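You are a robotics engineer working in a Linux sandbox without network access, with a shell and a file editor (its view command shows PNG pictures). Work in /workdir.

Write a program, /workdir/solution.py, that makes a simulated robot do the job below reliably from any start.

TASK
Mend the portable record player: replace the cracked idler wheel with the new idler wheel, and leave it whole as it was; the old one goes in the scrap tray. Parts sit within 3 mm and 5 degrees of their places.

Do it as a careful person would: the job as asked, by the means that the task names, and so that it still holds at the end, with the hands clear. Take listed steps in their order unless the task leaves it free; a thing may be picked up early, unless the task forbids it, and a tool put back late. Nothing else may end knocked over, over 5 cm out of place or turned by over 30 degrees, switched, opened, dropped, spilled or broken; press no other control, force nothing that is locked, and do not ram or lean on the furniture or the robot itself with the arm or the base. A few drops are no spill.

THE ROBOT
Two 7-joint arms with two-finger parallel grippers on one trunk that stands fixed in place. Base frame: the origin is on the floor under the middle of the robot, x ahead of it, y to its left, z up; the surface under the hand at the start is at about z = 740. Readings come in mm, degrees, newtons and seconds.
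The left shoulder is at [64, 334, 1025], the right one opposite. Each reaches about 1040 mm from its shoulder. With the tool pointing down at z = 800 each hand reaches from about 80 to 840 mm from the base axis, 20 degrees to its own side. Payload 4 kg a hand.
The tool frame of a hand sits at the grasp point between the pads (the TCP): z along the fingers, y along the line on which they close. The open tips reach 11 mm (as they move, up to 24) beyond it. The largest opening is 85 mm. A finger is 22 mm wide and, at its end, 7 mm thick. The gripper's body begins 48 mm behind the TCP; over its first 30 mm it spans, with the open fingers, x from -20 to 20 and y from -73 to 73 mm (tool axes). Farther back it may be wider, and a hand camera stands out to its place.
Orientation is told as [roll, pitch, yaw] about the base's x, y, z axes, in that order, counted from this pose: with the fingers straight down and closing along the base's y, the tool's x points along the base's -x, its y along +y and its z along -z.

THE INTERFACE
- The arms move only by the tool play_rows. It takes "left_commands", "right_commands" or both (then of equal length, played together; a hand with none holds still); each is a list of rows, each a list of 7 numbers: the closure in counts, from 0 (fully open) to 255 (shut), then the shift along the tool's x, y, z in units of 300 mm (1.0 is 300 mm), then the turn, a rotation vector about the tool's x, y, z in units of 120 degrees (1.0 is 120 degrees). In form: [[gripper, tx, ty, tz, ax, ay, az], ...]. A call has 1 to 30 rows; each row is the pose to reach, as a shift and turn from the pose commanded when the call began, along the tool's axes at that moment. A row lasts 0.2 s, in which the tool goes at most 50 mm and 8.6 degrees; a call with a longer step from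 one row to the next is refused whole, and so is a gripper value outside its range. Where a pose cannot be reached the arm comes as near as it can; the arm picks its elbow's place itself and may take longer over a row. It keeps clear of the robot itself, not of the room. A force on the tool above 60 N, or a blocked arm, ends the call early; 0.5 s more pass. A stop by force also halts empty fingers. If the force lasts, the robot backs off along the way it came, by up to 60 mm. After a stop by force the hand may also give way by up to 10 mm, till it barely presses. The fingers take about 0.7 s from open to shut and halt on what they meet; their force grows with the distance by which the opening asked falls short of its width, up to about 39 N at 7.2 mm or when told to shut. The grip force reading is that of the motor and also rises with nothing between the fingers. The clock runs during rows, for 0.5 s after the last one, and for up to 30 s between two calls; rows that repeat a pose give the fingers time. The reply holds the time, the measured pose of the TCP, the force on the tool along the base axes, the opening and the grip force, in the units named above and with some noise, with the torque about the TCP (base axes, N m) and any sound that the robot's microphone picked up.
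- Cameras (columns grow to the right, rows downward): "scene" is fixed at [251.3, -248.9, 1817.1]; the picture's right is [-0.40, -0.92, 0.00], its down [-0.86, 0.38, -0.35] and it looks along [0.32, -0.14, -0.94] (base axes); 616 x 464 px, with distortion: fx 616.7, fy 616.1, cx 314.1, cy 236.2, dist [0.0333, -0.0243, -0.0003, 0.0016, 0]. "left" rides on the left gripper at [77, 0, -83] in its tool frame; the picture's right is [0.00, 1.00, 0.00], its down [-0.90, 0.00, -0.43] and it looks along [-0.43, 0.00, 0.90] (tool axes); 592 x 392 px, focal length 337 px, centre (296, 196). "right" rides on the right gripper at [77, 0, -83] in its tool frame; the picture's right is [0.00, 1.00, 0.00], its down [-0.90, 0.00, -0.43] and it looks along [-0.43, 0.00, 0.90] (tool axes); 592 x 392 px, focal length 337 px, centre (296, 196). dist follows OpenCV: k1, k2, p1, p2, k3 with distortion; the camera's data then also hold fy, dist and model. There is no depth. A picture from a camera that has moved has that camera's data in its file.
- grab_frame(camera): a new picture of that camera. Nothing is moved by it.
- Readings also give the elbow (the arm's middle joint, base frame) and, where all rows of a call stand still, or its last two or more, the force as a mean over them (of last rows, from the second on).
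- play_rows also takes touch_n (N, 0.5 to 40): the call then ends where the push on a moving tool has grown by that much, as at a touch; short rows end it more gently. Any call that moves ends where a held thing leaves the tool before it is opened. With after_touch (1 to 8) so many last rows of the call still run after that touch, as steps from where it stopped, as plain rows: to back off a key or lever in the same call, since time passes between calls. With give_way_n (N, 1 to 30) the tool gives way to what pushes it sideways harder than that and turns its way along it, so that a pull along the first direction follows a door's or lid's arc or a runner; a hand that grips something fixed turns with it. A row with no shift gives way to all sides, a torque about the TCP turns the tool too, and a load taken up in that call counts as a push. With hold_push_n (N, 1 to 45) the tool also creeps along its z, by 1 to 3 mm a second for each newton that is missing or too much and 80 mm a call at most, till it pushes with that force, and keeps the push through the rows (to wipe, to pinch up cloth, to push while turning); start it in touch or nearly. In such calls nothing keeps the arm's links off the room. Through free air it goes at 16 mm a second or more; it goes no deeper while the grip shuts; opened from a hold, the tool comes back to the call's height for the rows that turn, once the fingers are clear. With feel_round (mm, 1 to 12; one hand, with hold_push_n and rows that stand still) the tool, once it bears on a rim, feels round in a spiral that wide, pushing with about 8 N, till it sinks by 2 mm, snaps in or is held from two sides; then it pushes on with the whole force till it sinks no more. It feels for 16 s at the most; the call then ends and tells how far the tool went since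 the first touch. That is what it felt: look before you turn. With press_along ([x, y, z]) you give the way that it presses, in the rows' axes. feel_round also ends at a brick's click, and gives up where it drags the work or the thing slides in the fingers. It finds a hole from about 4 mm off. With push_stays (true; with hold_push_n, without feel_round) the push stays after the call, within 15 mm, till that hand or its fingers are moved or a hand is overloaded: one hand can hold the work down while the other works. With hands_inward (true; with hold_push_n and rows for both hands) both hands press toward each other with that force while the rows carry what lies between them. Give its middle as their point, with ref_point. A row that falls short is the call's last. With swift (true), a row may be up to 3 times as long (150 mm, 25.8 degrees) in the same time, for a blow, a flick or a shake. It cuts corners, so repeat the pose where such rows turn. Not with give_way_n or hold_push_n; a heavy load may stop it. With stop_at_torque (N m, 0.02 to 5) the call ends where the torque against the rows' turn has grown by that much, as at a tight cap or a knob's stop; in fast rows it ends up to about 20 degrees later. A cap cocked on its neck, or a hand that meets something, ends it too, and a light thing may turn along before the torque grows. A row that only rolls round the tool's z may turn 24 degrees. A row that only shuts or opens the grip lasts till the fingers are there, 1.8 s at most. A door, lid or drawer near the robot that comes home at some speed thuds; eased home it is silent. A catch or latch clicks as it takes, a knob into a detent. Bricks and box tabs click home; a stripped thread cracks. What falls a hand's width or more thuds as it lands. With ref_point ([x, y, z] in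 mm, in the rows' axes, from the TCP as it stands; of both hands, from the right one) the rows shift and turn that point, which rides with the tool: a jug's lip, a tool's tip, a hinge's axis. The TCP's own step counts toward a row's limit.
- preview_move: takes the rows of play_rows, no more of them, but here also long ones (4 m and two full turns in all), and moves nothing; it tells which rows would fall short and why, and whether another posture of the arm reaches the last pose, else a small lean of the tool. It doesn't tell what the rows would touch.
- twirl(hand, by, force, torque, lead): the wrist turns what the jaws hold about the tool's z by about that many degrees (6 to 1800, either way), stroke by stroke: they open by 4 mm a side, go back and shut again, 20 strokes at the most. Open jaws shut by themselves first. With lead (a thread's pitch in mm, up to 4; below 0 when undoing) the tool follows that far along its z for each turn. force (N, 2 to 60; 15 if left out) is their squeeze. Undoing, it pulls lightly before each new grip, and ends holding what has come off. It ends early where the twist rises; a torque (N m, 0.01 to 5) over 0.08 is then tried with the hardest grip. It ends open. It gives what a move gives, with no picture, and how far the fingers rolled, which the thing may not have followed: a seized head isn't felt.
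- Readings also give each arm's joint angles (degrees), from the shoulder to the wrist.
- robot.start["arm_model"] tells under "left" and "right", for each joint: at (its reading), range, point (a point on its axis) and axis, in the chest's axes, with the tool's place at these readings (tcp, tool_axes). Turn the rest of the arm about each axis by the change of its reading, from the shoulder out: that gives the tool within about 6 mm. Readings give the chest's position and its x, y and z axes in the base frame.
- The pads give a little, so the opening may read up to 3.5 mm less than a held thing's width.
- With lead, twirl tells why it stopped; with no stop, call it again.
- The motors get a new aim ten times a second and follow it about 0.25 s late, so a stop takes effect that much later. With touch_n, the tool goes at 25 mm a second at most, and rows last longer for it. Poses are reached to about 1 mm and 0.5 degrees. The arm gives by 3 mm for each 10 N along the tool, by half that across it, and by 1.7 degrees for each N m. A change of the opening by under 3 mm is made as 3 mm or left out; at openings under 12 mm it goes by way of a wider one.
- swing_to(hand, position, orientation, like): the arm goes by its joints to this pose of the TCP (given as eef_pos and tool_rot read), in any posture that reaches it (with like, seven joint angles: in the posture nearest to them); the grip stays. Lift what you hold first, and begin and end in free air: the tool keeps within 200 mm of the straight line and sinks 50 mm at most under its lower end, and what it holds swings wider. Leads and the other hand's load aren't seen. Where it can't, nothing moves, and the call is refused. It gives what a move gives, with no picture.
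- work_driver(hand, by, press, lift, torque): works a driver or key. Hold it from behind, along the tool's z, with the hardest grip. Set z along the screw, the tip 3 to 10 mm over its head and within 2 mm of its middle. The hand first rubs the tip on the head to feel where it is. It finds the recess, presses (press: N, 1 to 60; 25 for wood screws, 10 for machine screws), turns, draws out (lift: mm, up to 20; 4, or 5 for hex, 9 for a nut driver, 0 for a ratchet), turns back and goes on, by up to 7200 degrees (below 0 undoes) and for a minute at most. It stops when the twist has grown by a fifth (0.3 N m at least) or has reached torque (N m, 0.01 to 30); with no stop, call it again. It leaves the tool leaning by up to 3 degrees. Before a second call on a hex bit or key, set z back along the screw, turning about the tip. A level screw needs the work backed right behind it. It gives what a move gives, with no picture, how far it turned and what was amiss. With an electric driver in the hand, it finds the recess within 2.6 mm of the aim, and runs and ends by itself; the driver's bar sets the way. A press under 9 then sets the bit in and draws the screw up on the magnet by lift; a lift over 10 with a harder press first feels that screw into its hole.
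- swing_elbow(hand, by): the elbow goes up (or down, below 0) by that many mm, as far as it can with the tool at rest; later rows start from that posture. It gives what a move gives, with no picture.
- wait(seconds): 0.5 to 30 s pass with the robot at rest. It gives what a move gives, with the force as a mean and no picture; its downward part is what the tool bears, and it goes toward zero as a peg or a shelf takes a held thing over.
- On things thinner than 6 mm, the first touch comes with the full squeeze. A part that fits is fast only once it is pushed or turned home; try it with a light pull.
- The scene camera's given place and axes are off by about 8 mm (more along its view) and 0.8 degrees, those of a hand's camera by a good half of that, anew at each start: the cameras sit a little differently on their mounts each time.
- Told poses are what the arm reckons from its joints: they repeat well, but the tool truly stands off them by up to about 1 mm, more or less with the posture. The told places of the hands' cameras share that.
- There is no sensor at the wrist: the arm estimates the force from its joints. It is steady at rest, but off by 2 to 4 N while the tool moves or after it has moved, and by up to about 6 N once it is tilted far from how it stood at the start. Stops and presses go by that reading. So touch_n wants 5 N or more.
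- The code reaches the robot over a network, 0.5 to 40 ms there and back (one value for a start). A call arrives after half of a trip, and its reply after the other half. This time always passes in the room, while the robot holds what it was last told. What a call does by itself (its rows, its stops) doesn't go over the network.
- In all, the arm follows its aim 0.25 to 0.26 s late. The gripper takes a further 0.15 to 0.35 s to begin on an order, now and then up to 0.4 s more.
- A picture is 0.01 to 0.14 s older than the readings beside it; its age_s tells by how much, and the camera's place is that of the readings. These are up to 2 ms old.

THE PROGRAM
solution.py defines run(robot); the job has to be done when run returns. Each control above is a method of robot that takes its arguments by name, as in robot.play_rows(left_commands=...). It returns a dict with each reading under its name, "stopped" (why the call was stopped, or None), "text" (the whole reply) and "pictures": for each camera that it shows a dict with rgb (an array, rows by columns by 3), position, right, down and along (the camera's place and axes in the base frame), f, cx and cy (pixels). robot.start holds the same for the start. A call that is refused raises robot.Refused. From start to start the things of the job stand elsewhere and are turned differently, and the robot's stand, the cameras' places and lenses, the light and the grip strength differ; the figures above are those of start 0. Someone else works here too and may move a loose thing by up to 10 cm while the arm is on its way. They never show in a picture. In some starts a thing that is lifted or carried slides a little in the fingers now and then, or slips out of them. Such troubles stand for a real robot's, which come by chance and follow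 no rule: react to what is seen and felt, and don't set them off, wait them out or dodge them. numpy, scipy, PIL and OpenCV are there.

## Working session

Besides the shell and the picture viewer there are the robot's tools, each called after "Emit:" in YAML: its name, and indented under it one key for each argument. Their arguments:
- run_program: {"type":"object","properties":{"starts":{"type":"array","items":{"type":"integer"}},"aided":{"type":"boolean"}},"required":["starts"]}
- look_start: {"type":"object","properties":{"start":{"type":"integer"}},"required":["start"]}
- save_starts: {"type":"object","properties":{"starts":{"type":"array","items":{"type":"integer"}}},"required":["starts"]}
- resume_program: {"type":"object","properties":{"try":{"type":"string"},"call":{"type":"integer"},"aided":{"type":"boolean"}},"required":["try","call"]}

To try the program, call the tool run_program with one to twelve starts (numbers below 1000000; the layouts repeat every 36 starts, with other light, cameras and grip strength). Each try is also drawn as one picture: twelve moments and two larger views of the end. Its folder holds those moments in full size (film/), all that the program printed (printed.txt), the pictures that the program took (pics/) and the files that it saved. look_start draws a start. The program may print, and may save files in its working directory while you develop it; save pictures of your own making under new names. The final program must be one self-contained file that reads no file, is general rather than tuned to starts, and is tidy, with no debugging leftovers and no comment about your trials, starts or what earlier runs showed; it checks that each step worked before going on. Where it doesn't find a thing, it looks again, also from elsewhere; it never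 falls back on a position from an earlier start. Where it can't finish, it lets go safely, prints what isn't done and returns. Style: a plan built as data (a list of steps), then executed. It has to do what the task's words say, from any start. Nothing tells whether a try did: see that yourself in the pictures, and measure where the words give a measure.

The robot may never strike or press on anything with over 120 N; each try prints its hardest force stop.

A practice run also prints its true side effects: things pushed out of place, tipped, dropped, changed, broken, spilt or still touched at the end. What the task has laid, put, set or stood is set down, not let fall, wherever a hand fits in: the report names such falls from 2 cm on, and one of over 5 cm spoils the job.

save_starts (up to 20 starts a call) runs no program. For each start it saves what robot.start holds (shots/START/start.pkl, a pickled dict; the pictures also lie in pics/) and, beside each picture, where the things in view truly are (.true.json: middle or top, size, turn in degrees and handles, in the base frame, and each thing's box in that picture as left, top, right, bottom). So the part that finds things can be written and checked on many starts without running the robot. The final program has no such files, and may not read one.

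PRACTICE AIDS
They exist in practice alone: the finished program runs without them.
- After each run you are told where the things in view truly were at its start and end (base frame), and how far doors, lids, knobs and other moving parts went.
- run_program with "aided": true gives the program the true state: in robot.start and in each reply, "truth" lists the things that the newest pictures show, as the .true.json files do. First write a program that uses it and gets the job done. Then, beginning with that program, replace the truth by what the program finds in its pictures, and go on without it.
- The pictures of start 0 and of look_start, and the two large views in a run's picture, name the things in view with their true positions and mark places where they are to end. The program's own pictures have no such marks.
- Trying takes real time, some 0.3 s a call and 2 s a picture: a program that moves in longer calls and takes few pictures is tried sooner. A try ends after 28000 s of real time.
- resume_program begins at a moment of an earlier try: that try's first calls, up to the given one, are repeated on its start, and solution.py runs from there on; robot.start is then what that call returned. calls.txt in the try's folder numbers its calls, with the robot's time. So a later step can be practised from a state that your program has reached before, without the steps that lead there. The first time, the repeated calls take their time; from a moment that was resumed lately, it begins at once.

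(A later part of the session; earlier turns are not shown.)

View /tmp/m0.png

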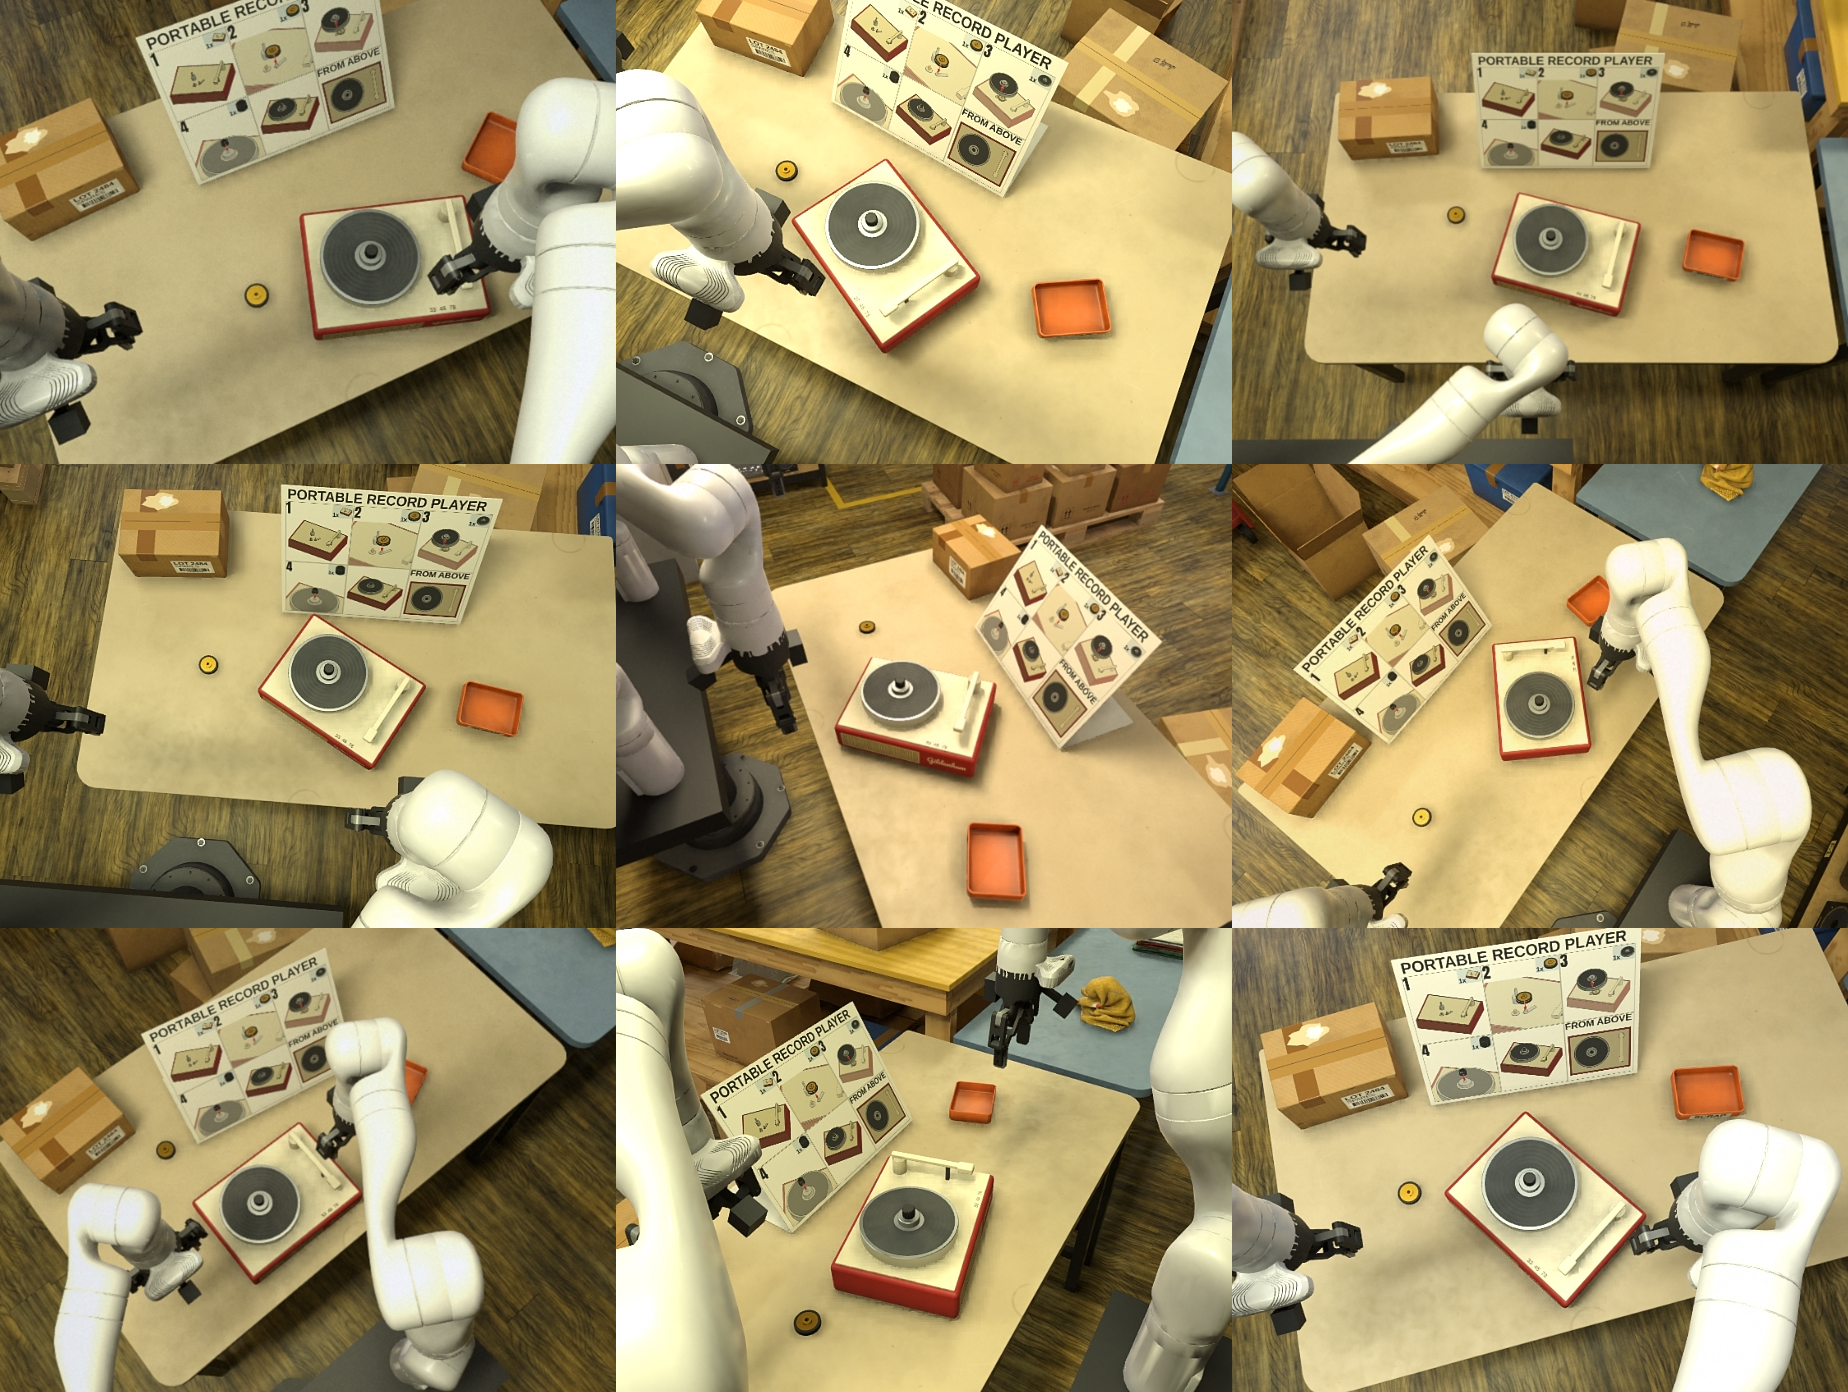

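View /tmp/m1.png

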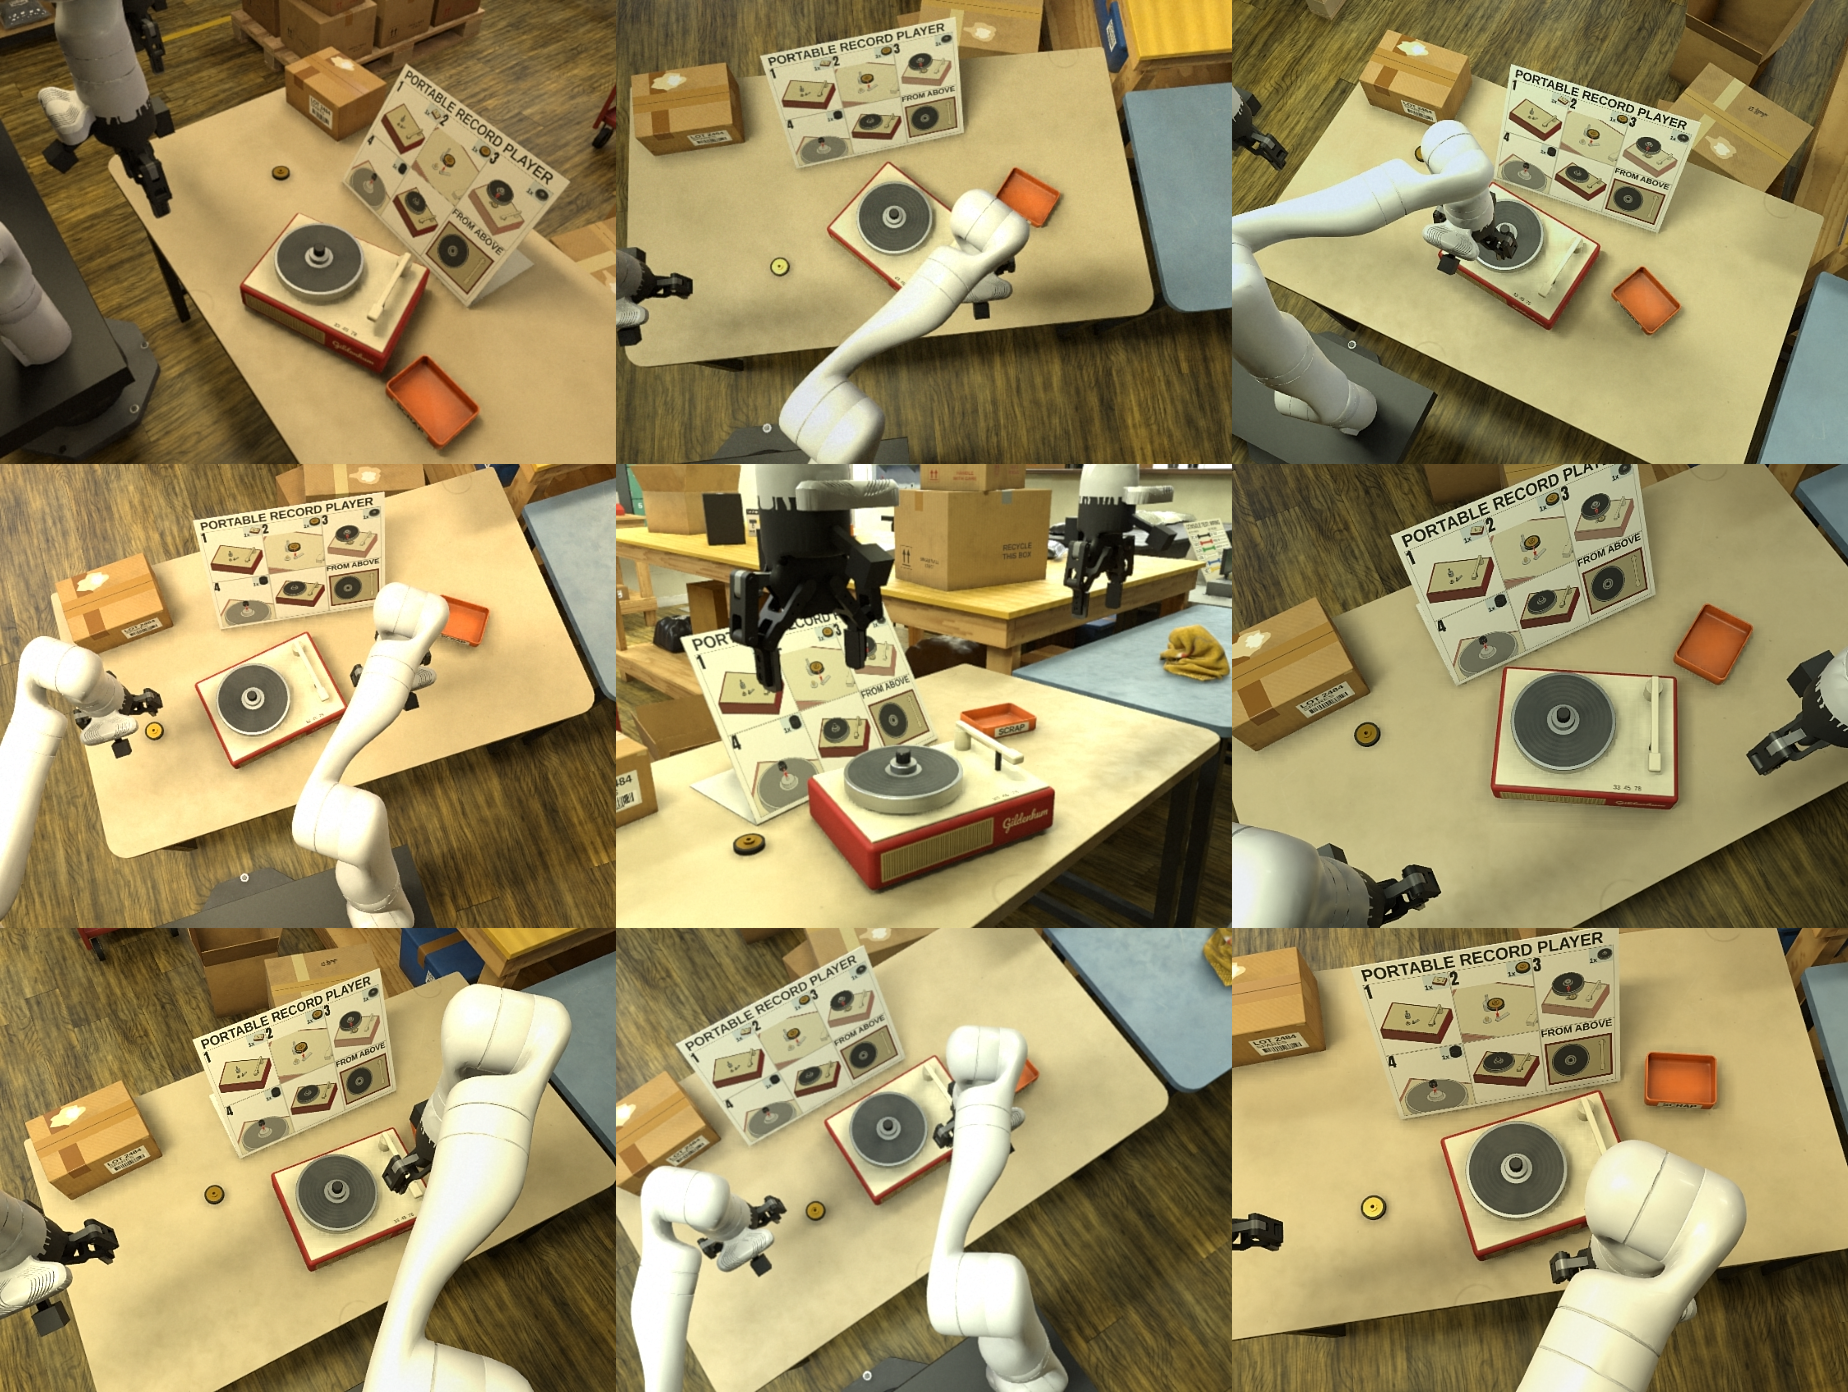

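View /tmp/m2.png

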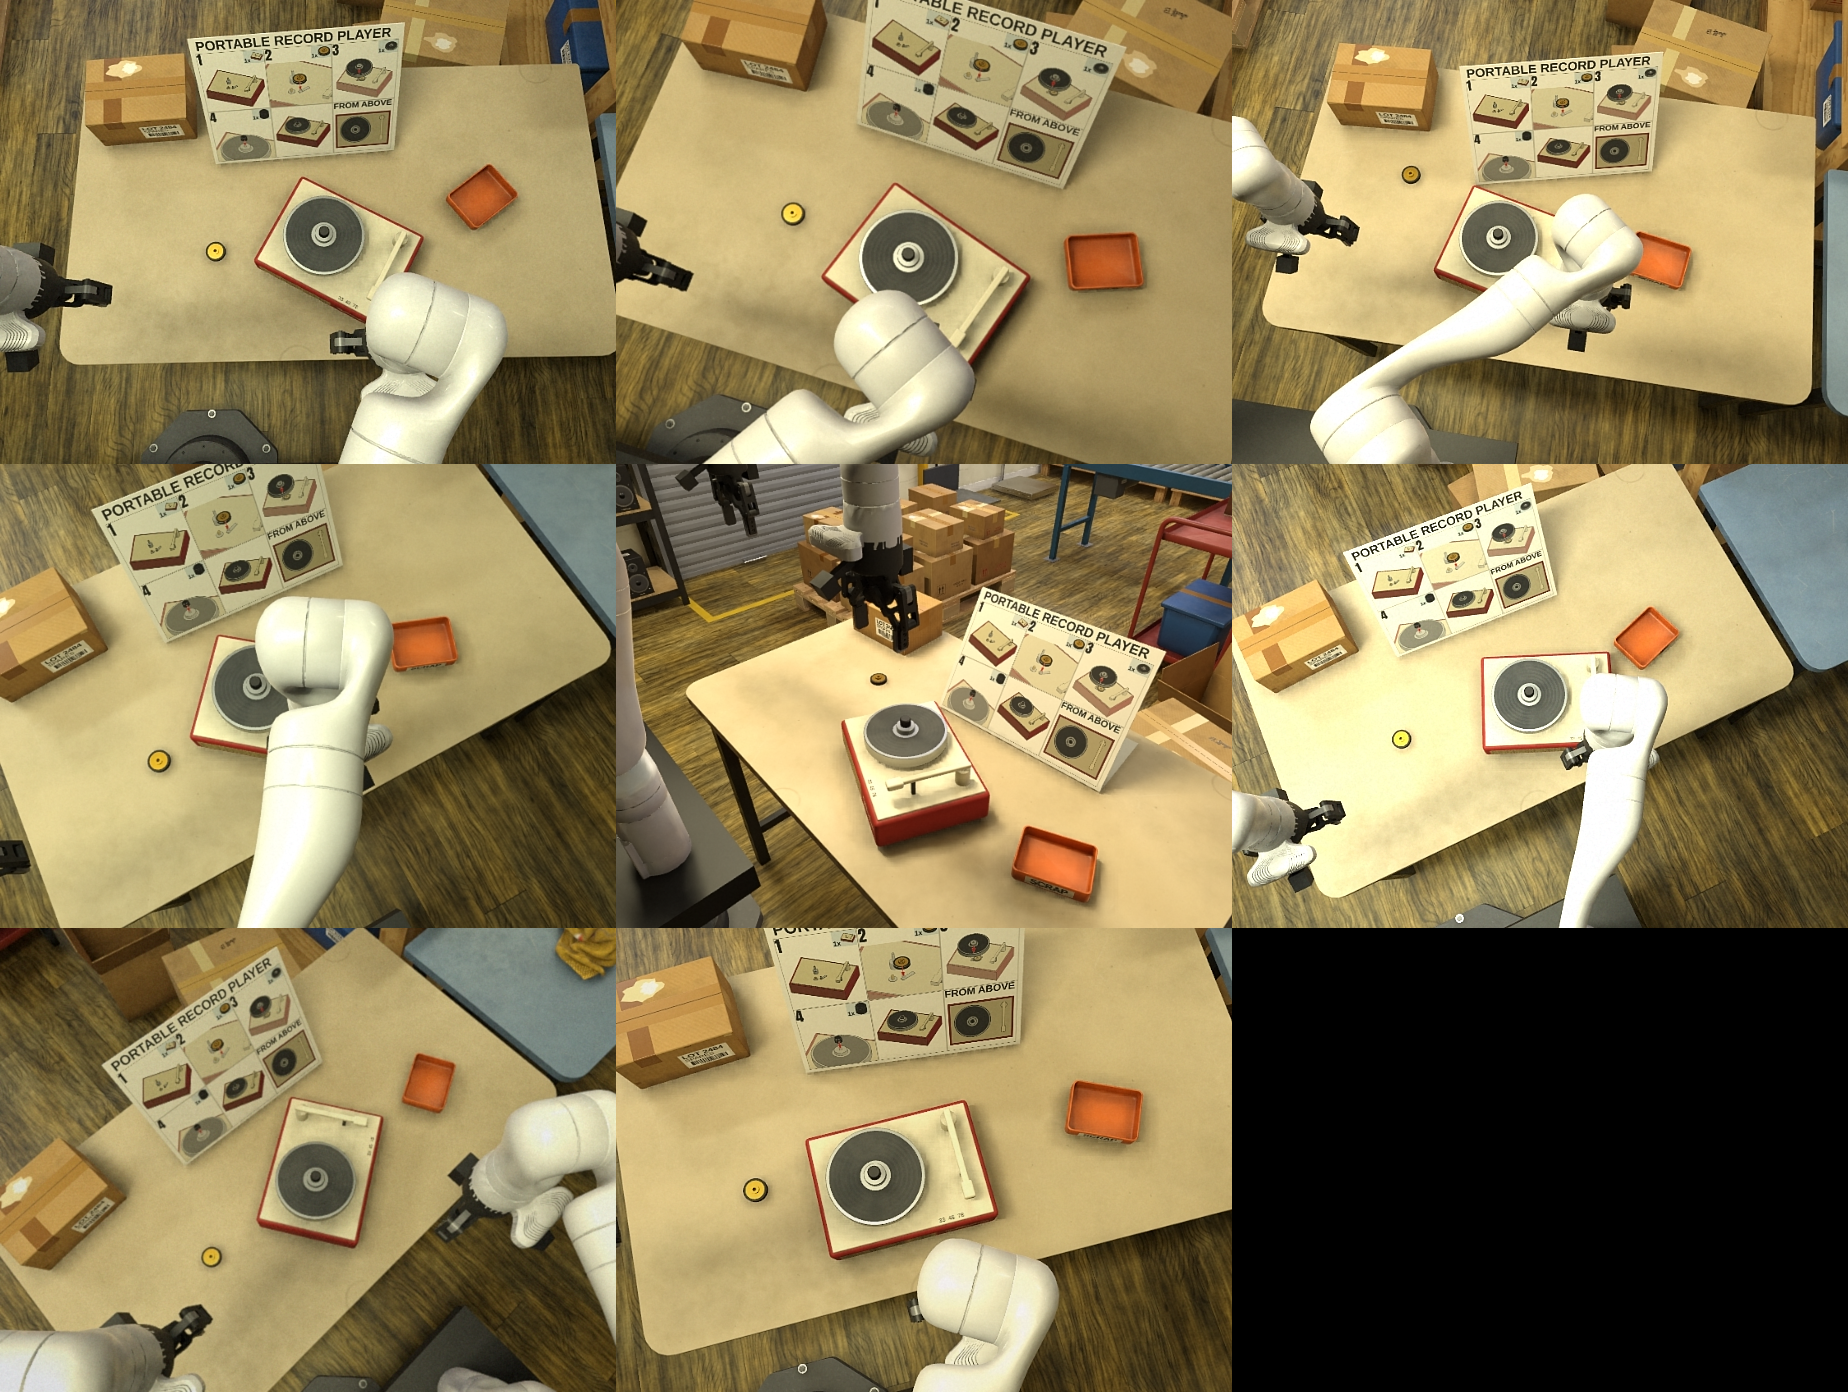

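```bash
cd /workdir; cat > base.py <<'E'
import numpy as np, cv2, pickle, json
from scipy.spatial.transform import Rotation as Rot
R0=np.diag([-1.,1,-1])
def ori(yaw=0,pitch=0,roll=0): return Rot.from_euler('xyz',[roll,pitch,yaw],degrees=True).as_matrix()@R0
class Arm:
    def __init__(s,robot,hand='right'):
        s.r=robot; s.h=hand; s.last=robot.start; s.g=0; s.n=0
    @property
    def p(s): return np.array(s.last[s.h+'_eef_pos'])
    @property
    def R(s):
        r=s.last[s.h+'_tool_rot']; return ori(r[2],r[1],r[0])
    @property
    def F(s): return np.array(s.last[s.h+'_contact_force'])
    def show(s,tag=''):
        l=s.last;h=s.h
        print(tag,'t',l['clock'],l[h+'_eef_pos'],l[h+'_tool_rot'],'F',l[h+'_contact_force'],'T',l[h+'_ft_torque'],'w',l[h+'_gripper_width'],l[h+'_gripper_force'],'stop',l['stopped'],[x for x in l['text'].split('\n') if not x.startswith(('left_','right_','chest','clock'))])
    def play(s,rows,**k):
        s.last=s.r.play_rows(**{s.h+'_commands':[[float(x) for x in r] for r in rows]},**k); return s.last
    def go(s,p=None,R=None,step=40,hold=0,**k):
        p=s.p if p is None else np.array(p,float); R=s.R if R is None else R
        d=s.R.T@(p-s.p); w=Rot.from_matrix(s.R.T@R).as_rotvec(degrees=True)
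        n=int(max(1,np.ceil(np.linalg.norm(d)/step),np.ceil(np.linalg.norm(w)/8)))
        n=min(n,30-hold)
        rows=[[s.g,*(d*i/n/300),*(w*i/n/120)] for i in range(1,n+1)]
        return s.play(rows+[rows[-1]]*hold,**k)
    def rel(s,d,step=40,hold=0,**k): return s.go(s.p+np.array(d),None,step,hold,**k)
    def grip(s,g,n=2):
        s.g=g; return s.play([[g,0,0,0,0,0,0]]*n)
    def pic(s,tag,cam=None):
        cam=cam or s.h
        r=s.r.grab_frame(camera=cam); P=r['pictures'][cam]
        P=dict(P); P['tcp']=s.p; P['R']=s.R; P['truth']=r.get('truth')
        pickle.dump(P,open(f'x_{tag}.pkl','wb')); cv2.imwrite(f'x_{tag}.png',P['rgb'][:,:,::-1]); return r
def truth(r,name):
    for t in r['truth']:
        if t['name']==name: return t
E
cat > e1.py <<'E'
def run(robot):
    a=Arm(robot)
    print(robot.start['truth'])
    c=np.array(truth(robot.start,'spindle cap')['centre'])
    w=np.array(truth(robot.start,'new idler wheel')['centre'])
    a.go([c[0],c[1],960],ori()); a.show(); print(a.last.keys(), a.last['pictures'].keys()); print(a.last['text']); r=a.pic('a'); print(r['text']); print(r['truth'])
    a.go([c[0],c[1],895],ori()); a.show(); a.pic('b')
    a.go([c[0]-60,c[1],890],ori(0,-35)); a.show(); a.pic('c')
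    a.go([c[0],c[1],960],ori())
    a.go([650,-480,930],ori(0,-35)); a.show(); a.pic('d')
    a.go([c[0],c[1],960],ori())
    a.go([w[0],w[1]+20,960],ori())
    a.go([w[0],w[1],790],ori()); a.show(); a.pic('e')
    a.go([w[0]-40,w[1],785],ori(0,-35)); a.show(); a.pic('f')
    for g in (50,100,150,200,230,255,0):
        a.grip(g); a.show(g); a.pic(f'g{g}')
    a.go([w[0],w[1],960],ori())
E
cat base.py e1.py > solution.py
```

```text
(no output)
```

Emit:
run_program:
  starts: [0]
  aided: true

```text
start 0: the program ran to its end; ended at 30 s after 30 calls; force stops 0; side effects: none; picture: runs/003_start0/film.png
truly, at the start (base frame, mm): portable record player middle [500.0, -496.0, 801.0], turned -107.0 degrees; new idler wheel middle [558.0, -260.0, 746.0], turned -90.0 degrees; silver platter middle [517.0, -459.0, 835.0], turned -107.0 degrees; spindle cap middle [517.0, -459.0, 861.0], turned -107.0 degrees; idler scrap top [632.0, -795.0, 744.0], turned -52.0 degrees
truly, at the end (base frame, mm): portable record player middle [500.0, -496.0, 801.0], turned -107.0 degrees; new idler wheel middle [558.0, -260.0, 746.0], turned -90.0 degrees; silver platter middle [517.0, -459.0, 835.0], turned -107.0 degrees; spindle cap middle [517.0, -459.0, 861.0], turned -107.0 degrees; idler scrap top [632.0, -795.0, 744.0], turned -52.0 degrees; leaflet middle [902.0, -452.0, 873.0], turned -90.0 degrees
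': [124.0, 94.0], 'yaw': -52.0}, {'name': 'leaflet', 'centre': [902.0, -452.0, 873.0], 'size': [420.0, 193.0, 265.0], 'yaw': -90.0, 'tilt': 0, 'foot_top_z': [740.0, 1005.0]}, {'name': 'scrap tray', 'centre': [632.0, -795.0, 755.0], 'size': [130.0, 100.0, 30.0], 'yaw': -52.0, 'tilt': 0, 'foot_top_z': [740.0, 770.0]}]
 t 2.7 [516.6, -458.9, 894.3] [0.0, 0.1, -0.1] F [-1.6, -1.2, -0.4] T [0.17, -0.31, -0.07] w 85.2 0.1 stop None ["right joints allow a turn about the tool's z of: [60.0, -360.0]"]
 t 5.1 [457.0, -459.5, 890.2] [-0.3, -35.3, 0.4] F [-0.1, -0.8, -0.1] T [0.06, -0.11, -0.03] w 85.2 0.1 stop None ["right joints allow a turn about the tool's z of: [100.0, -360.0]"]
 t 9.6 [650.3, -480.5, 930.1] [0.3, -34.7, -0.3] F [0.7, -0.6, 0.8] T [0.12, -0.13, 0.12] w 85.2 0.0 stop None ["right joints allow a turn about the tool's z of: [70.0, -360.0]"]
 t 14.3 [556.9, -259.6, 790.1] [0.0, 0.2, 0.1] F [1.4, 0.6, 1.5] T [-0.07, 0.26, 0.06] w 85.2 0.0 stop None ["right joints allow a turn about the tool's z of: [20.0, -360.0]"]
 t 16.6 [518.7, -259.9, 785.1] [0.3, -34.7, -0.2] F [0.9, -2.1, -1.1] T [0.16, -0.32, 0.11] w 85.2 0.0 stop None ["right joints allow a turn about the tool's z of: [90.0, -360.0]"]
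50 t 18.0 [517.9, -259.4, 785.0] [0.3, -34.7, -0.2] F [0.9, -2.4, -0.3] T [0.21, -0.22, 0.07] w 67.9 0.1 stop None ["right joints allow a turn about the tool's z of: [90.0, -360.0]"]
100 t 19.3 [517.9, -259.4, 785.0] [0.3, -34.7, -0.2] F [0.9, -2.4, -0.5] T [0.21, -0.24, 0.06] w 52.1 0.1 stop None ["right joints allow a turn about the tool's z of: [90.0, -360.0]"]
150 t 20.8 [517.9, -259.4, 785.0] [0.3, -34.7, -0.2] F [1.0, -2.4, -0.4] T [0.2, -0.21, 0.06] w 35.3 0.1 stop None ["right joints allow a turn about the tool's z of: [90.0, -360.0]"]
200 t 22.1 [517.9, -259.4, 785.0] [0.3, -34.7, -0.2] F [0.9, -2.6, -0.5] T [0.24, -0.23, 0.07] w 18.0 0.1 stop None ["right joints allow a turn about the tool's z of: [90.0, -360.0]"]
230 t 23.5 [517.9, -259.4, 785.0] [0.3, -34.7, -0.2] F [0.9, -2.5, -0.4] T [0.22, -0.23, 0.06] w 8.4 0.0 stop None ["right joints allow a turn about the tool's z of: [90.0, -360.0]"]
255 t 24.8 [517.9, -259.4, 785.0] [0.3, -34.7, -0.2] F [1.3, -2.7, -0.2] T [0.24, -0.17, 0.08] w 0.0 27.6 stop None ["right joints allow a turn about the tool's z of: [90.0, -360.0]"]
0 t 26.9 [517.9, -259.4, 785.0] [0.3, -34.7, -0.2] F [0.9, -2.3, -0.4] T [0.19, -0.22, 0.04] w 85.2 0.1 stop None ["right joints allow a turn about the tool's z of: [90.0, -360.0]"]
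```

```bash
cd /workdir; ls runs/003_start0 runs/003_start0/pics | head -80; head -c 2500 runs/003_start0/printed.txt; cat runs/003_start0/calls.txt | head -5
cat > mont.py <<'E'
import sys
from PIL import Image, ImageDraw
out=sys.argv[1]; cols=int(sys.argv[2]); sc=float(sys.argv[3]); fs=sys.argv[4:]
ims=[Image.open(f).convert('RGB') for f in fs]
ims=[i.resize((int(i.width*sc),int(i.height*sc)),Image.LANCZOS) for i in ims]
w=max(i.width for i in ims); h=max(i.height for i in ims)
W=Image.new('RGB',(w*cols,h*((len(ims)+cols-1)//cols)))
for k,i in enumerate(ims):
    ImageDraw.Draw(i).text((3,3),fs[k][-40:],fill=(0,255,255))
    W.paste(i,(w*(k%cols),h*(k//cols)))
W.save(out)
E
cd runs/003_start0; python3 ../../mont.py /tmp/a.png 2 1.5 x_a.png x_b.png x_c.png x_d.png x_e.png x_f.png
```

```text
runs/003_start0:
calls.txt
film
film.png
pics
printed.txt
solution.py
x_a.pkl
x_a.png
x_b.pkl
x_b.png
x_c.pkl
x_c.png
x_d.pkl
x_d.png
x_e.pkl
x_e.png
x_f.pkl
x_f.png
x_g0.pkl
x_g0.png
x_g100.pkl
x_g100.png
x_g150.pkl
x_g150.png
x_g200.pkl
x_g200.png
x_g230.pkl
x_g230.png
x_g255.pkl
x_g255.png
x_g50.pkl
x_g50.png

runs/003_start0/pics:
000_left.json
000_left.png
000_right.json
000_right.png
000_scene.json
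000_scene.png
002_right.json
002_right.png
004_right.json
004_right.png
007_right.json
007_right.png
010_right.json
010_right.png
015_right.json
015_right.png
018_right.json
018_right.png
020_right.json
020_right.png
022_right.json
022_right.png
024_right.json
024_right.png
027_right.json
027_right.png
029_right.json
029_right.png
031_right.json
031_right.png
033_right.json
033_right.png
[{'name': 'portable record player', 'centre': [500.0, -496.0, 801.0], 'size': [300.0, 220.0, 123.0], 'yaw': -107.0, 'tilt': 0, 'foot_top_z': [740.0, 863.0]}, {'name': 'new idler wheel', 'centre': [558.0, -260.0, 746.0], 'size': [44.0, 44.0, 13.0], 'yaw': -90.0, 'tilt': 0, 'foot_top_z': [740.0, 753.0]}, {'name': 'silver platter', 'centre': [517.0, -459.0, 835.0], 'size': [171.0, 171.0, 34.0], 'yaw': -107.0, 'tilt': 0, 'foot_top_z': [818.0, 852.0]}, {'name': 'spindle cap', 'centre': [517.0, -459.0, 861.0], 'size': [22.0, 21.0, 17.0], 'yaw': -107.0, 'tilt': 0, 'foot_top_z': [853.0, 870.0]}, {'name': 'idler scrap', 'top': [632.0, -795.0, 744.0], 'size': [124.0, 94.0], 'yaw': -52.0}]
 t 1.8 [517.3, -459.1, 960.1] [0.0, 0.1, 0.0] F [-0.4, -0.6, -0.6] T [0.12, -0.32, 0.04] w 85.2 0.1 stop None ["right joints allow a turn about the tool's z of: [70.0, -360.0]"]
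dict_keys(['stopped', 'text', 'clock', 'left_eef_pos', 'left_tool_rot', 'left_contact_force', 'left_ft_torque', 'left_gripper_width', 'left_gripper_force', 'left_joint angles', 'left_elbow', 'right_eef_pos', 'right_tool_rot', 'right_contact_force', 'right_ft_torque', 'right_gripper_width', 'right_gripper_force', 'right_joint angles', 'right_elbow', "right joints allow a turn about the tool's z of", 'chest position', 'chest axes', 'truth', 'pictures']) dict_keys([])
clock: 1.8
left_eef_pos: [456.5, -60.2, 1154.9]
left_tool_rot: [-0.1, -0.2, 0.1]
left_contact_force: [-0.1, -0.4, 0.2]
left_ft_torque: [-0.08, 0.13, 0.03]
left_gripper_width: 85.2
left_gripper_force: 0.0
left_joint angles: [45.3, 38.3, 2.9, 31.4, -1.9, 110.2, 136.3]
left_elbow: [247.1, 147.9, 1355.0]
right_eef_pos: [517.3, -459.1, 960.1]
right_tool_rot: [0.0, 0.1, 0.0]
right_contact_force: [-0.4, -0.6, -0.6]
right_ft_torque: [0.12, -0.32, 0.04]
right_gripper_width: 85.2
right_gripper_force: 0.1
right_joint angles: [1.1, 27.9, 26.0, 88.4, -12.8, 66.8, -152.6]
right_elbow: [259.0, -331.8, 1395.0]
right joints allow a turn about the tool's z of: [70.0, -360.0]
chest position: [-0.1, 0.1, 1024.7]
chest axes: [[1.0, 0.0, 0.0], [0.0, 1.0, 0.0], [0.0, 0.0, 1.0]]
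taken
[{'name': 'portable record player', 'centre': [500.0, -496.0, 801.0], 'size': [300.0, 220.0, 123.0], 'yaw': -107.0, 'tilt': 0, 'foot_top_z': [740.0, 863.0]}, {'name': 'new idler wheel', 'centre': [558.0, -260.0, 746.0], 'size': [44.0, 44.0, 13.0], 'yaw': -90.0, 'tilt': 0, 'foot_top_z': [740.0, 753.0]}, {'name': 'silver platter', 'centre': [517.0, -459.0, 835.0], 'size': [171.0, 171.0, 34.01 1.8 s play_rows
2 1.8 s grab_frame
3 2.7 s play_rows
4 2.7 s grab_frame
5 5.1 s play_rows
```

View /tmp/a.png

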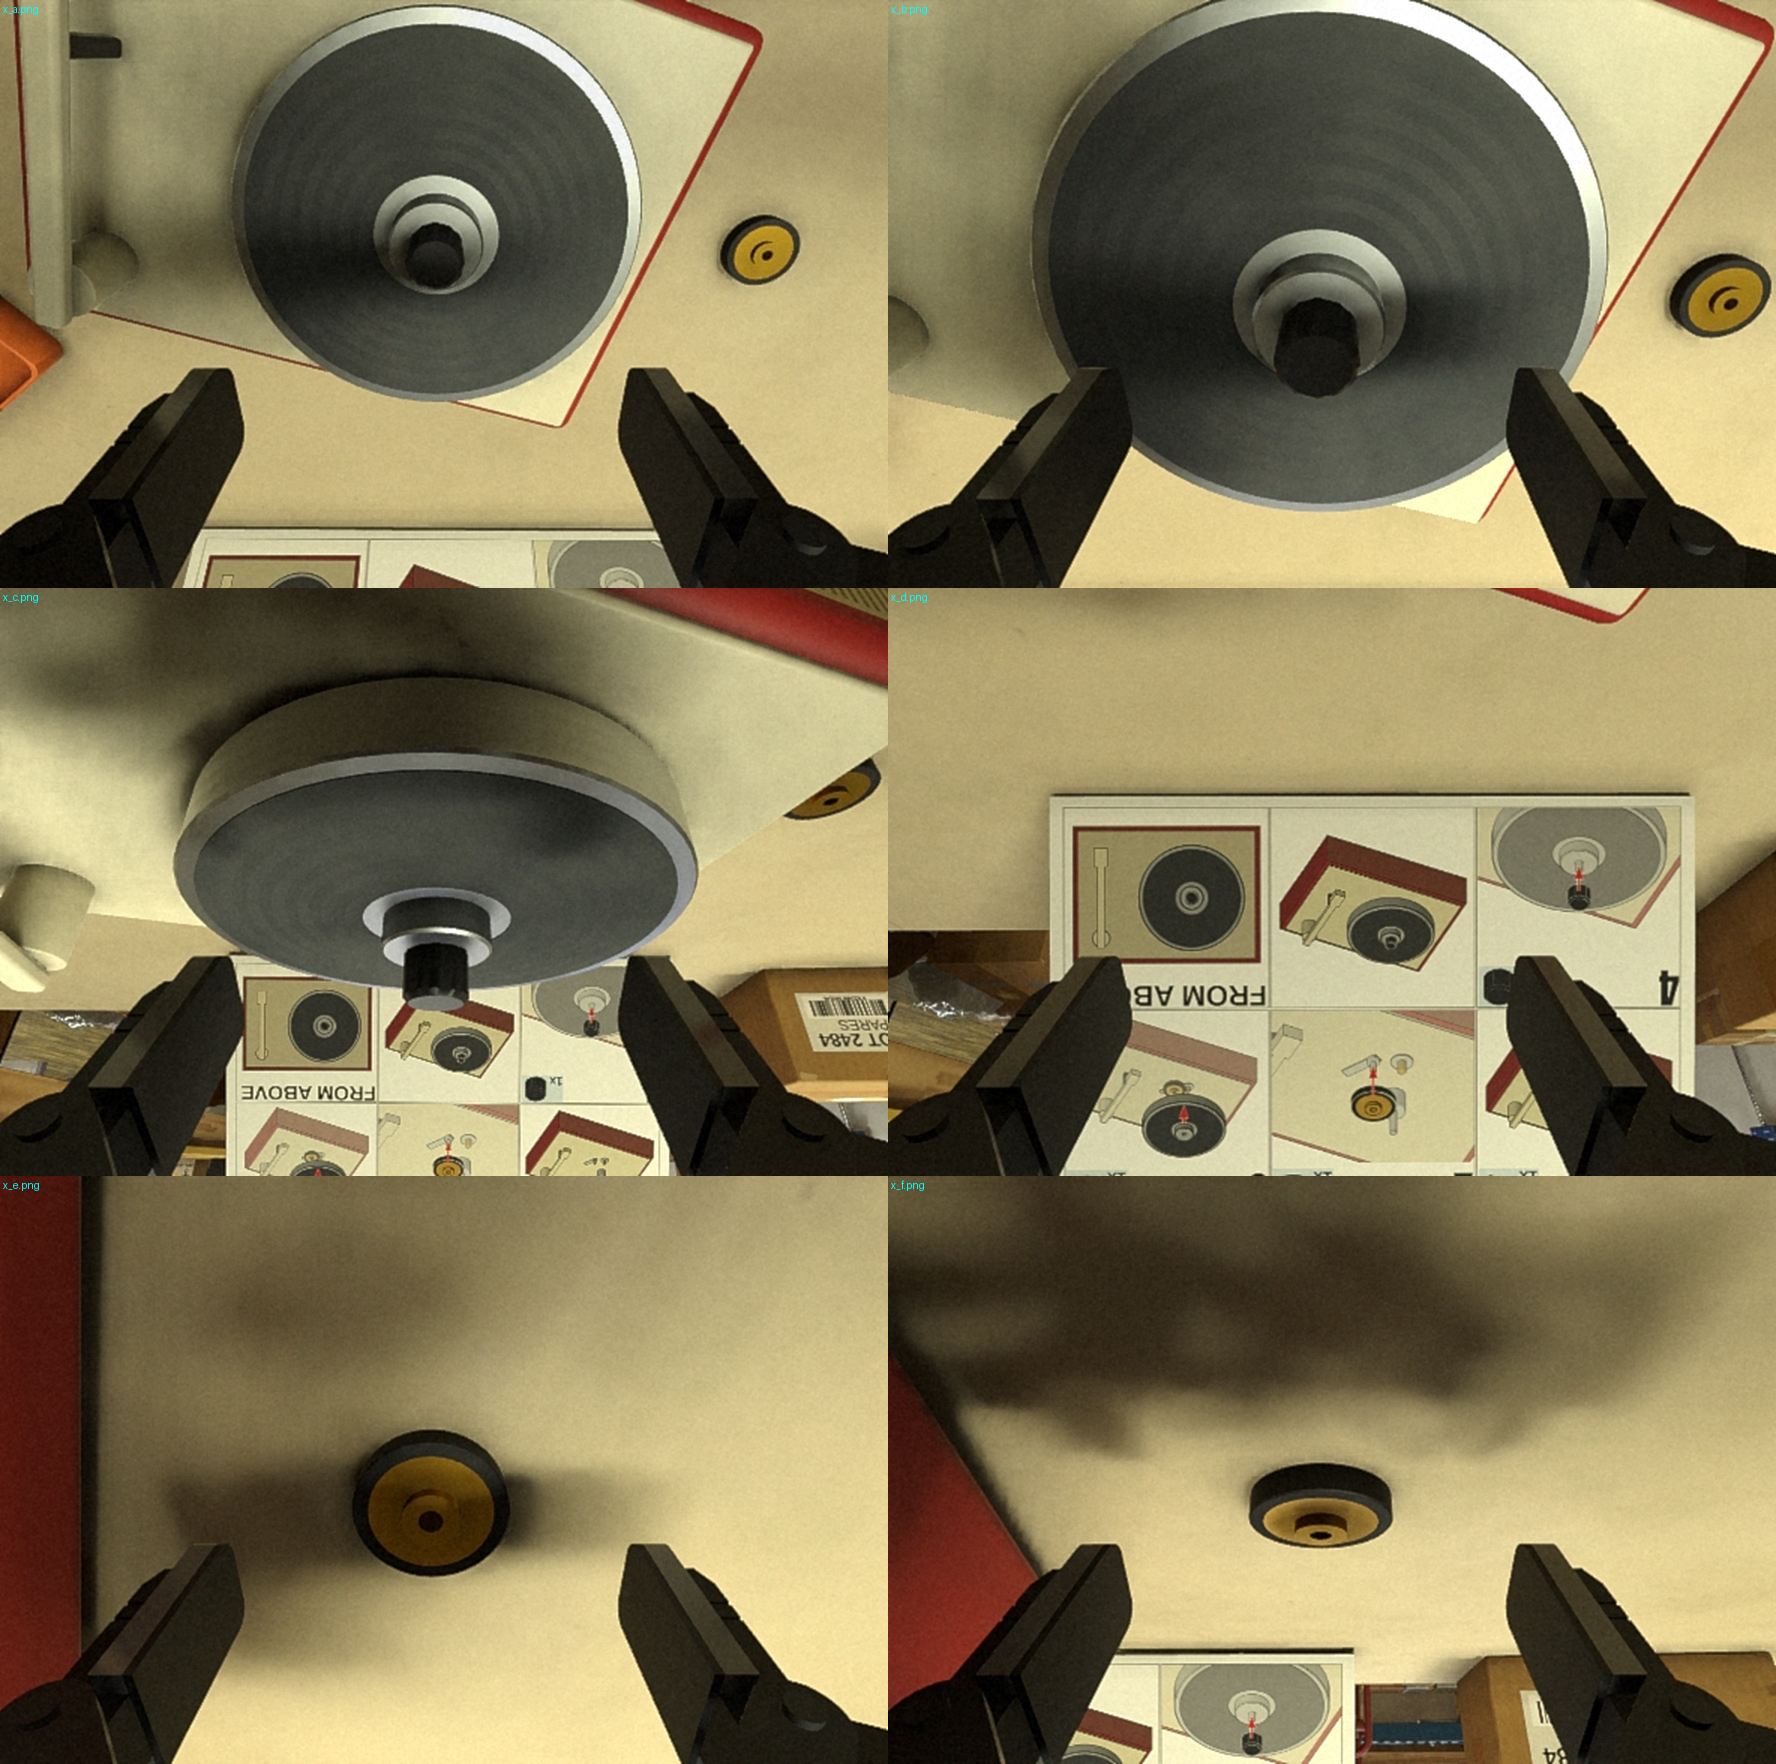

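```bash
cd /workdir; cat > e2.py <<'E'
def G(w): return (85-w)/85*255
def run(robot):
    a=Arm(robot)
    c=np.array(truth(robot.start,'spindle cap')['centre'])
    spot=np.array([460,-200.])
    a.go([*spot,900],ori())
    for w in (85,60,44,36,22):
        a.grip(G(w))
        a.go([*spot,772],ori())
        a.rel([0,0,-28],step=2,touch_n=6); a.show(f'touch {w}')
        a.last=robot.wait(seconds=0.5); a.show('  wait')
        a.rel([0,0,15])
    a.grip(G(45))
    a.go([*spot,930],ori())
    a.go([c[0],c[1],930],ori())
    a.go([c[0],c[1],880],ori(),hold=1); a.go([c[0],c[1],880],ori(),hold=1); a.show(); a.pic('a')
    a.grip(255); a.show('grip'); a.pic('b')
    for i in range(8):
        a.rel([0,0,3],step=1.5); a.show('pull')
    a.pic('c')
    a.rel([0,0,30]); a.show(); a.pic('d')
    a.go([430,-80,930]); a.go([430,-80,775]); a.rel([0,0,-15],step=2,touch_n=6); a.show('capdown')
    a.grip(G(60)); a.rel([0,0,30]); a.pic('e')
    a.go([430,-80,930]);a.go([c[0],c[1],930],ori()); a.pic('f')
    a.go([c[0]-60,c[1],890],ori(0,-35)); a.show(); a.pic('g')
    a.go([c[0],c[1],900],ori())
    a.go([c[0],c[1],866],ori(),hold=1); a.go([c[0],c[1],866],ori(),hold=1); a.show(); a.pic('h')
    a.grip(255); a.show('grip'); a.pic('i')
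    for i in range(8):
        a.rel([0,0,5],step=2.5); a.show('pull')
    a.rel([0,0,40]); a.show(); r=a.pic('j'); print(r['truth'])
    a.go([450,-210,a.p[2]]);a.go([450,-210,810]); a.pic('k'); a.rel([0,0,-35],step=2,touch_n=6); a.show('platdown')
    a.grip(0); a.rel([0,0,40]); a.pic('l')
    a.go([450,-210,960]); a.go([c[0],c[1],960],ori()); r=a.pic('m'); print(r['truth'])
    a.go([c[0],c[1],885],ori()); a.pic('n')
    a.go([c[0]-60,c[1],880],ori(0,-35)); a.show(); a.pic('o')
    a.go([c[0]-30,c[1]-20,890],ori(-70,-35)); a.show(); a.pic('p')
    a.go([c[0],c[1],960],ori())
E
cat base.py e2.py > solution.py
```

```text
(no output)
```

Emit:
run_program:
  starts: [0]
  aided: true

```text
start 0: the program ran to its end; ended at 96 s after 89 calls; force stops 0; side effects: none; picture: runs/004_start0/film.png
truly, at the start (base frame, mm): portable record player middle [500.0, -496.0, 801.0], turned -107.0 degrees; new idler wheel middle [558.0, -260.0, 746.0], turned -90.0 degrees; silver platter middle [517.0, -459.0, 835.0], turned -107.0 degrees; spindle cap middle [517.0, -459.0, 861.0], turned -107.0 degrees; idler scrap top [632.0, -795.0, 744.0], turned -52.0 degrees
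truly, at the end (base frame, mm): portable record player middle [500.0, -496.0, 801.0], turned -107.0 degrees; new idler wheel middle [558.0, -260.0, 746.0], turned -90.0 degrees; silver platter middle [450.0, -210.0, 757.0], turned -107.0 degrees; cracked idler wheel middle [467.0, -486.0, 825.0], turned -107.0 degrees; idler scrap top [632.0, -795.0, 744.0], turned -52.0 degrees; leaflet middle [902.0, -452.0, 873.0], turned -90.0 degrees; scrap tray middle [632.0, -795.0, 755.0], turned -52.0 degrees
'centre': [462.0, -242.0, 748.0], 'size': [22.0, 21.0, 17.0], 'yaw': 142.0, 'tilt': 180, 'foot_top_z': [740.0, 757.0]}, {'name': 'idler scrap', 'top': [632.0, -795.0, 744.0], 'size': [124.0, 94.0], 'yaw': -52.0}, {'name': 'leaflet', 'centre': [902.0, -452.0, 873.0], 'size': [420.0, 193.0, 265.0], 'yaw': -90.0, 'tilt': 0, 'foot_top_z': [740.0, 1005.0]}, {'name': 'scrap tray', 'centre': [632.0, -795.0, 755.0], 'size': [130.0, 100.0, 30.0], 'yaw': -52.0, 'tilt': 0, 'foot_top_z': [740.0, 770.0]}]
platdown t 82.3 [450.8, -210.0, 788.6] [0.1, 0.1, -0.1] F [0.1, 0.7, -2.1] T [-0.14, -0.13, -0.03] w 36.9 38.1 stop stopped in row 14 (right hand): the force on the tool changed by as much as was asked; the commanded pose now lies on the row's line, as far along as the tool got ["right joints allow a turn about the tool's z of: [40.0, -360.0]", "stopped in row 14 (right hand): the force on the tool changed by as much as was asked; the commanded pose now lies on the row's line, as far along as the tool got"]
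[{'name': 'portable record player', 'centre': [500.0, -496.0, 801.0], 'size': [300.0, 220.0, 123.0], 'yaw': -107.0, 'tilt': 0, 'foot_top_z': [740.0, 863.0]}, {'name': 'new idler wheel', 'centre': [558.0, -260.0, 746.0], 'size': [44.0, 44.0, 13.0], 'yaw': -90.0, 'tilt': 0, 'foot_top_z': [740.0, 753.0]}, {'name': 'silver platter', 'centre': [450.0, -210.0, 757.0], 'size': [171.0, 171.0, 34.0], 'yaw': -107.0, 'tilt': 0, 'foot_top_z': [740.0, 774.0]}, {'name': 'spindle cap', 'centre': [462.0, -242.0, 748.0], 'size': [22.0, 21.0, 17.0], 'yaw': 142.0, 'tilt': 180, 'foot_top_z': [740.0, 757.0]}, {'name': 'cracked idler wheel', 'centre': [467.0, -486.0, 825.0], 'size': [44.0, 44.0, 13.0], 'yaw': -107.0, 'tilt': 0, 'foot_top_z': [819.0, 832.0]}, {'name': 'idler scrap', 'top': [632.0, -795.0, 744.0], 'size': [124.0, 94.0], 'yaw': -52.0}, {'name': 'leaflet', 'centre': [902.0, -452.0, 873.0], 'size': [420.0, 193.0, 265.0], 'yaw': -90.0, 'tilt': 0, 'foot_top_z': [740.0, 1005.0]}, {'name': 'scrap tray', 'centre': [632.0, -795.0, 755.0], 'size': [130.0, 100.0, 30.0], 'yaw': -52.0, 'tilt': 0, 'foot_top_z': [740.0, 770.0]}]
 t 91.0 [457.3, -459.5, 880.4] [-0.4, -35.0, 0.3] F [0.6, -0.7, 0.3] T [-0.06, -0.15, 0.05] w 85.2 0.0 stop None ["right joints allow a turn about the tool's z of: [130.0, -230.0]"]
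 t 93.3 [487.1, -479.2, 890.2] [0.1, -34.7, -69.9] F [0.3, -1.4, 0.4] T [0.16, -0.25, 0.16] w 85.2 0.0 stop None ["right joints allow a turn about the tool's z of: [100.0, -300.0]"]
```

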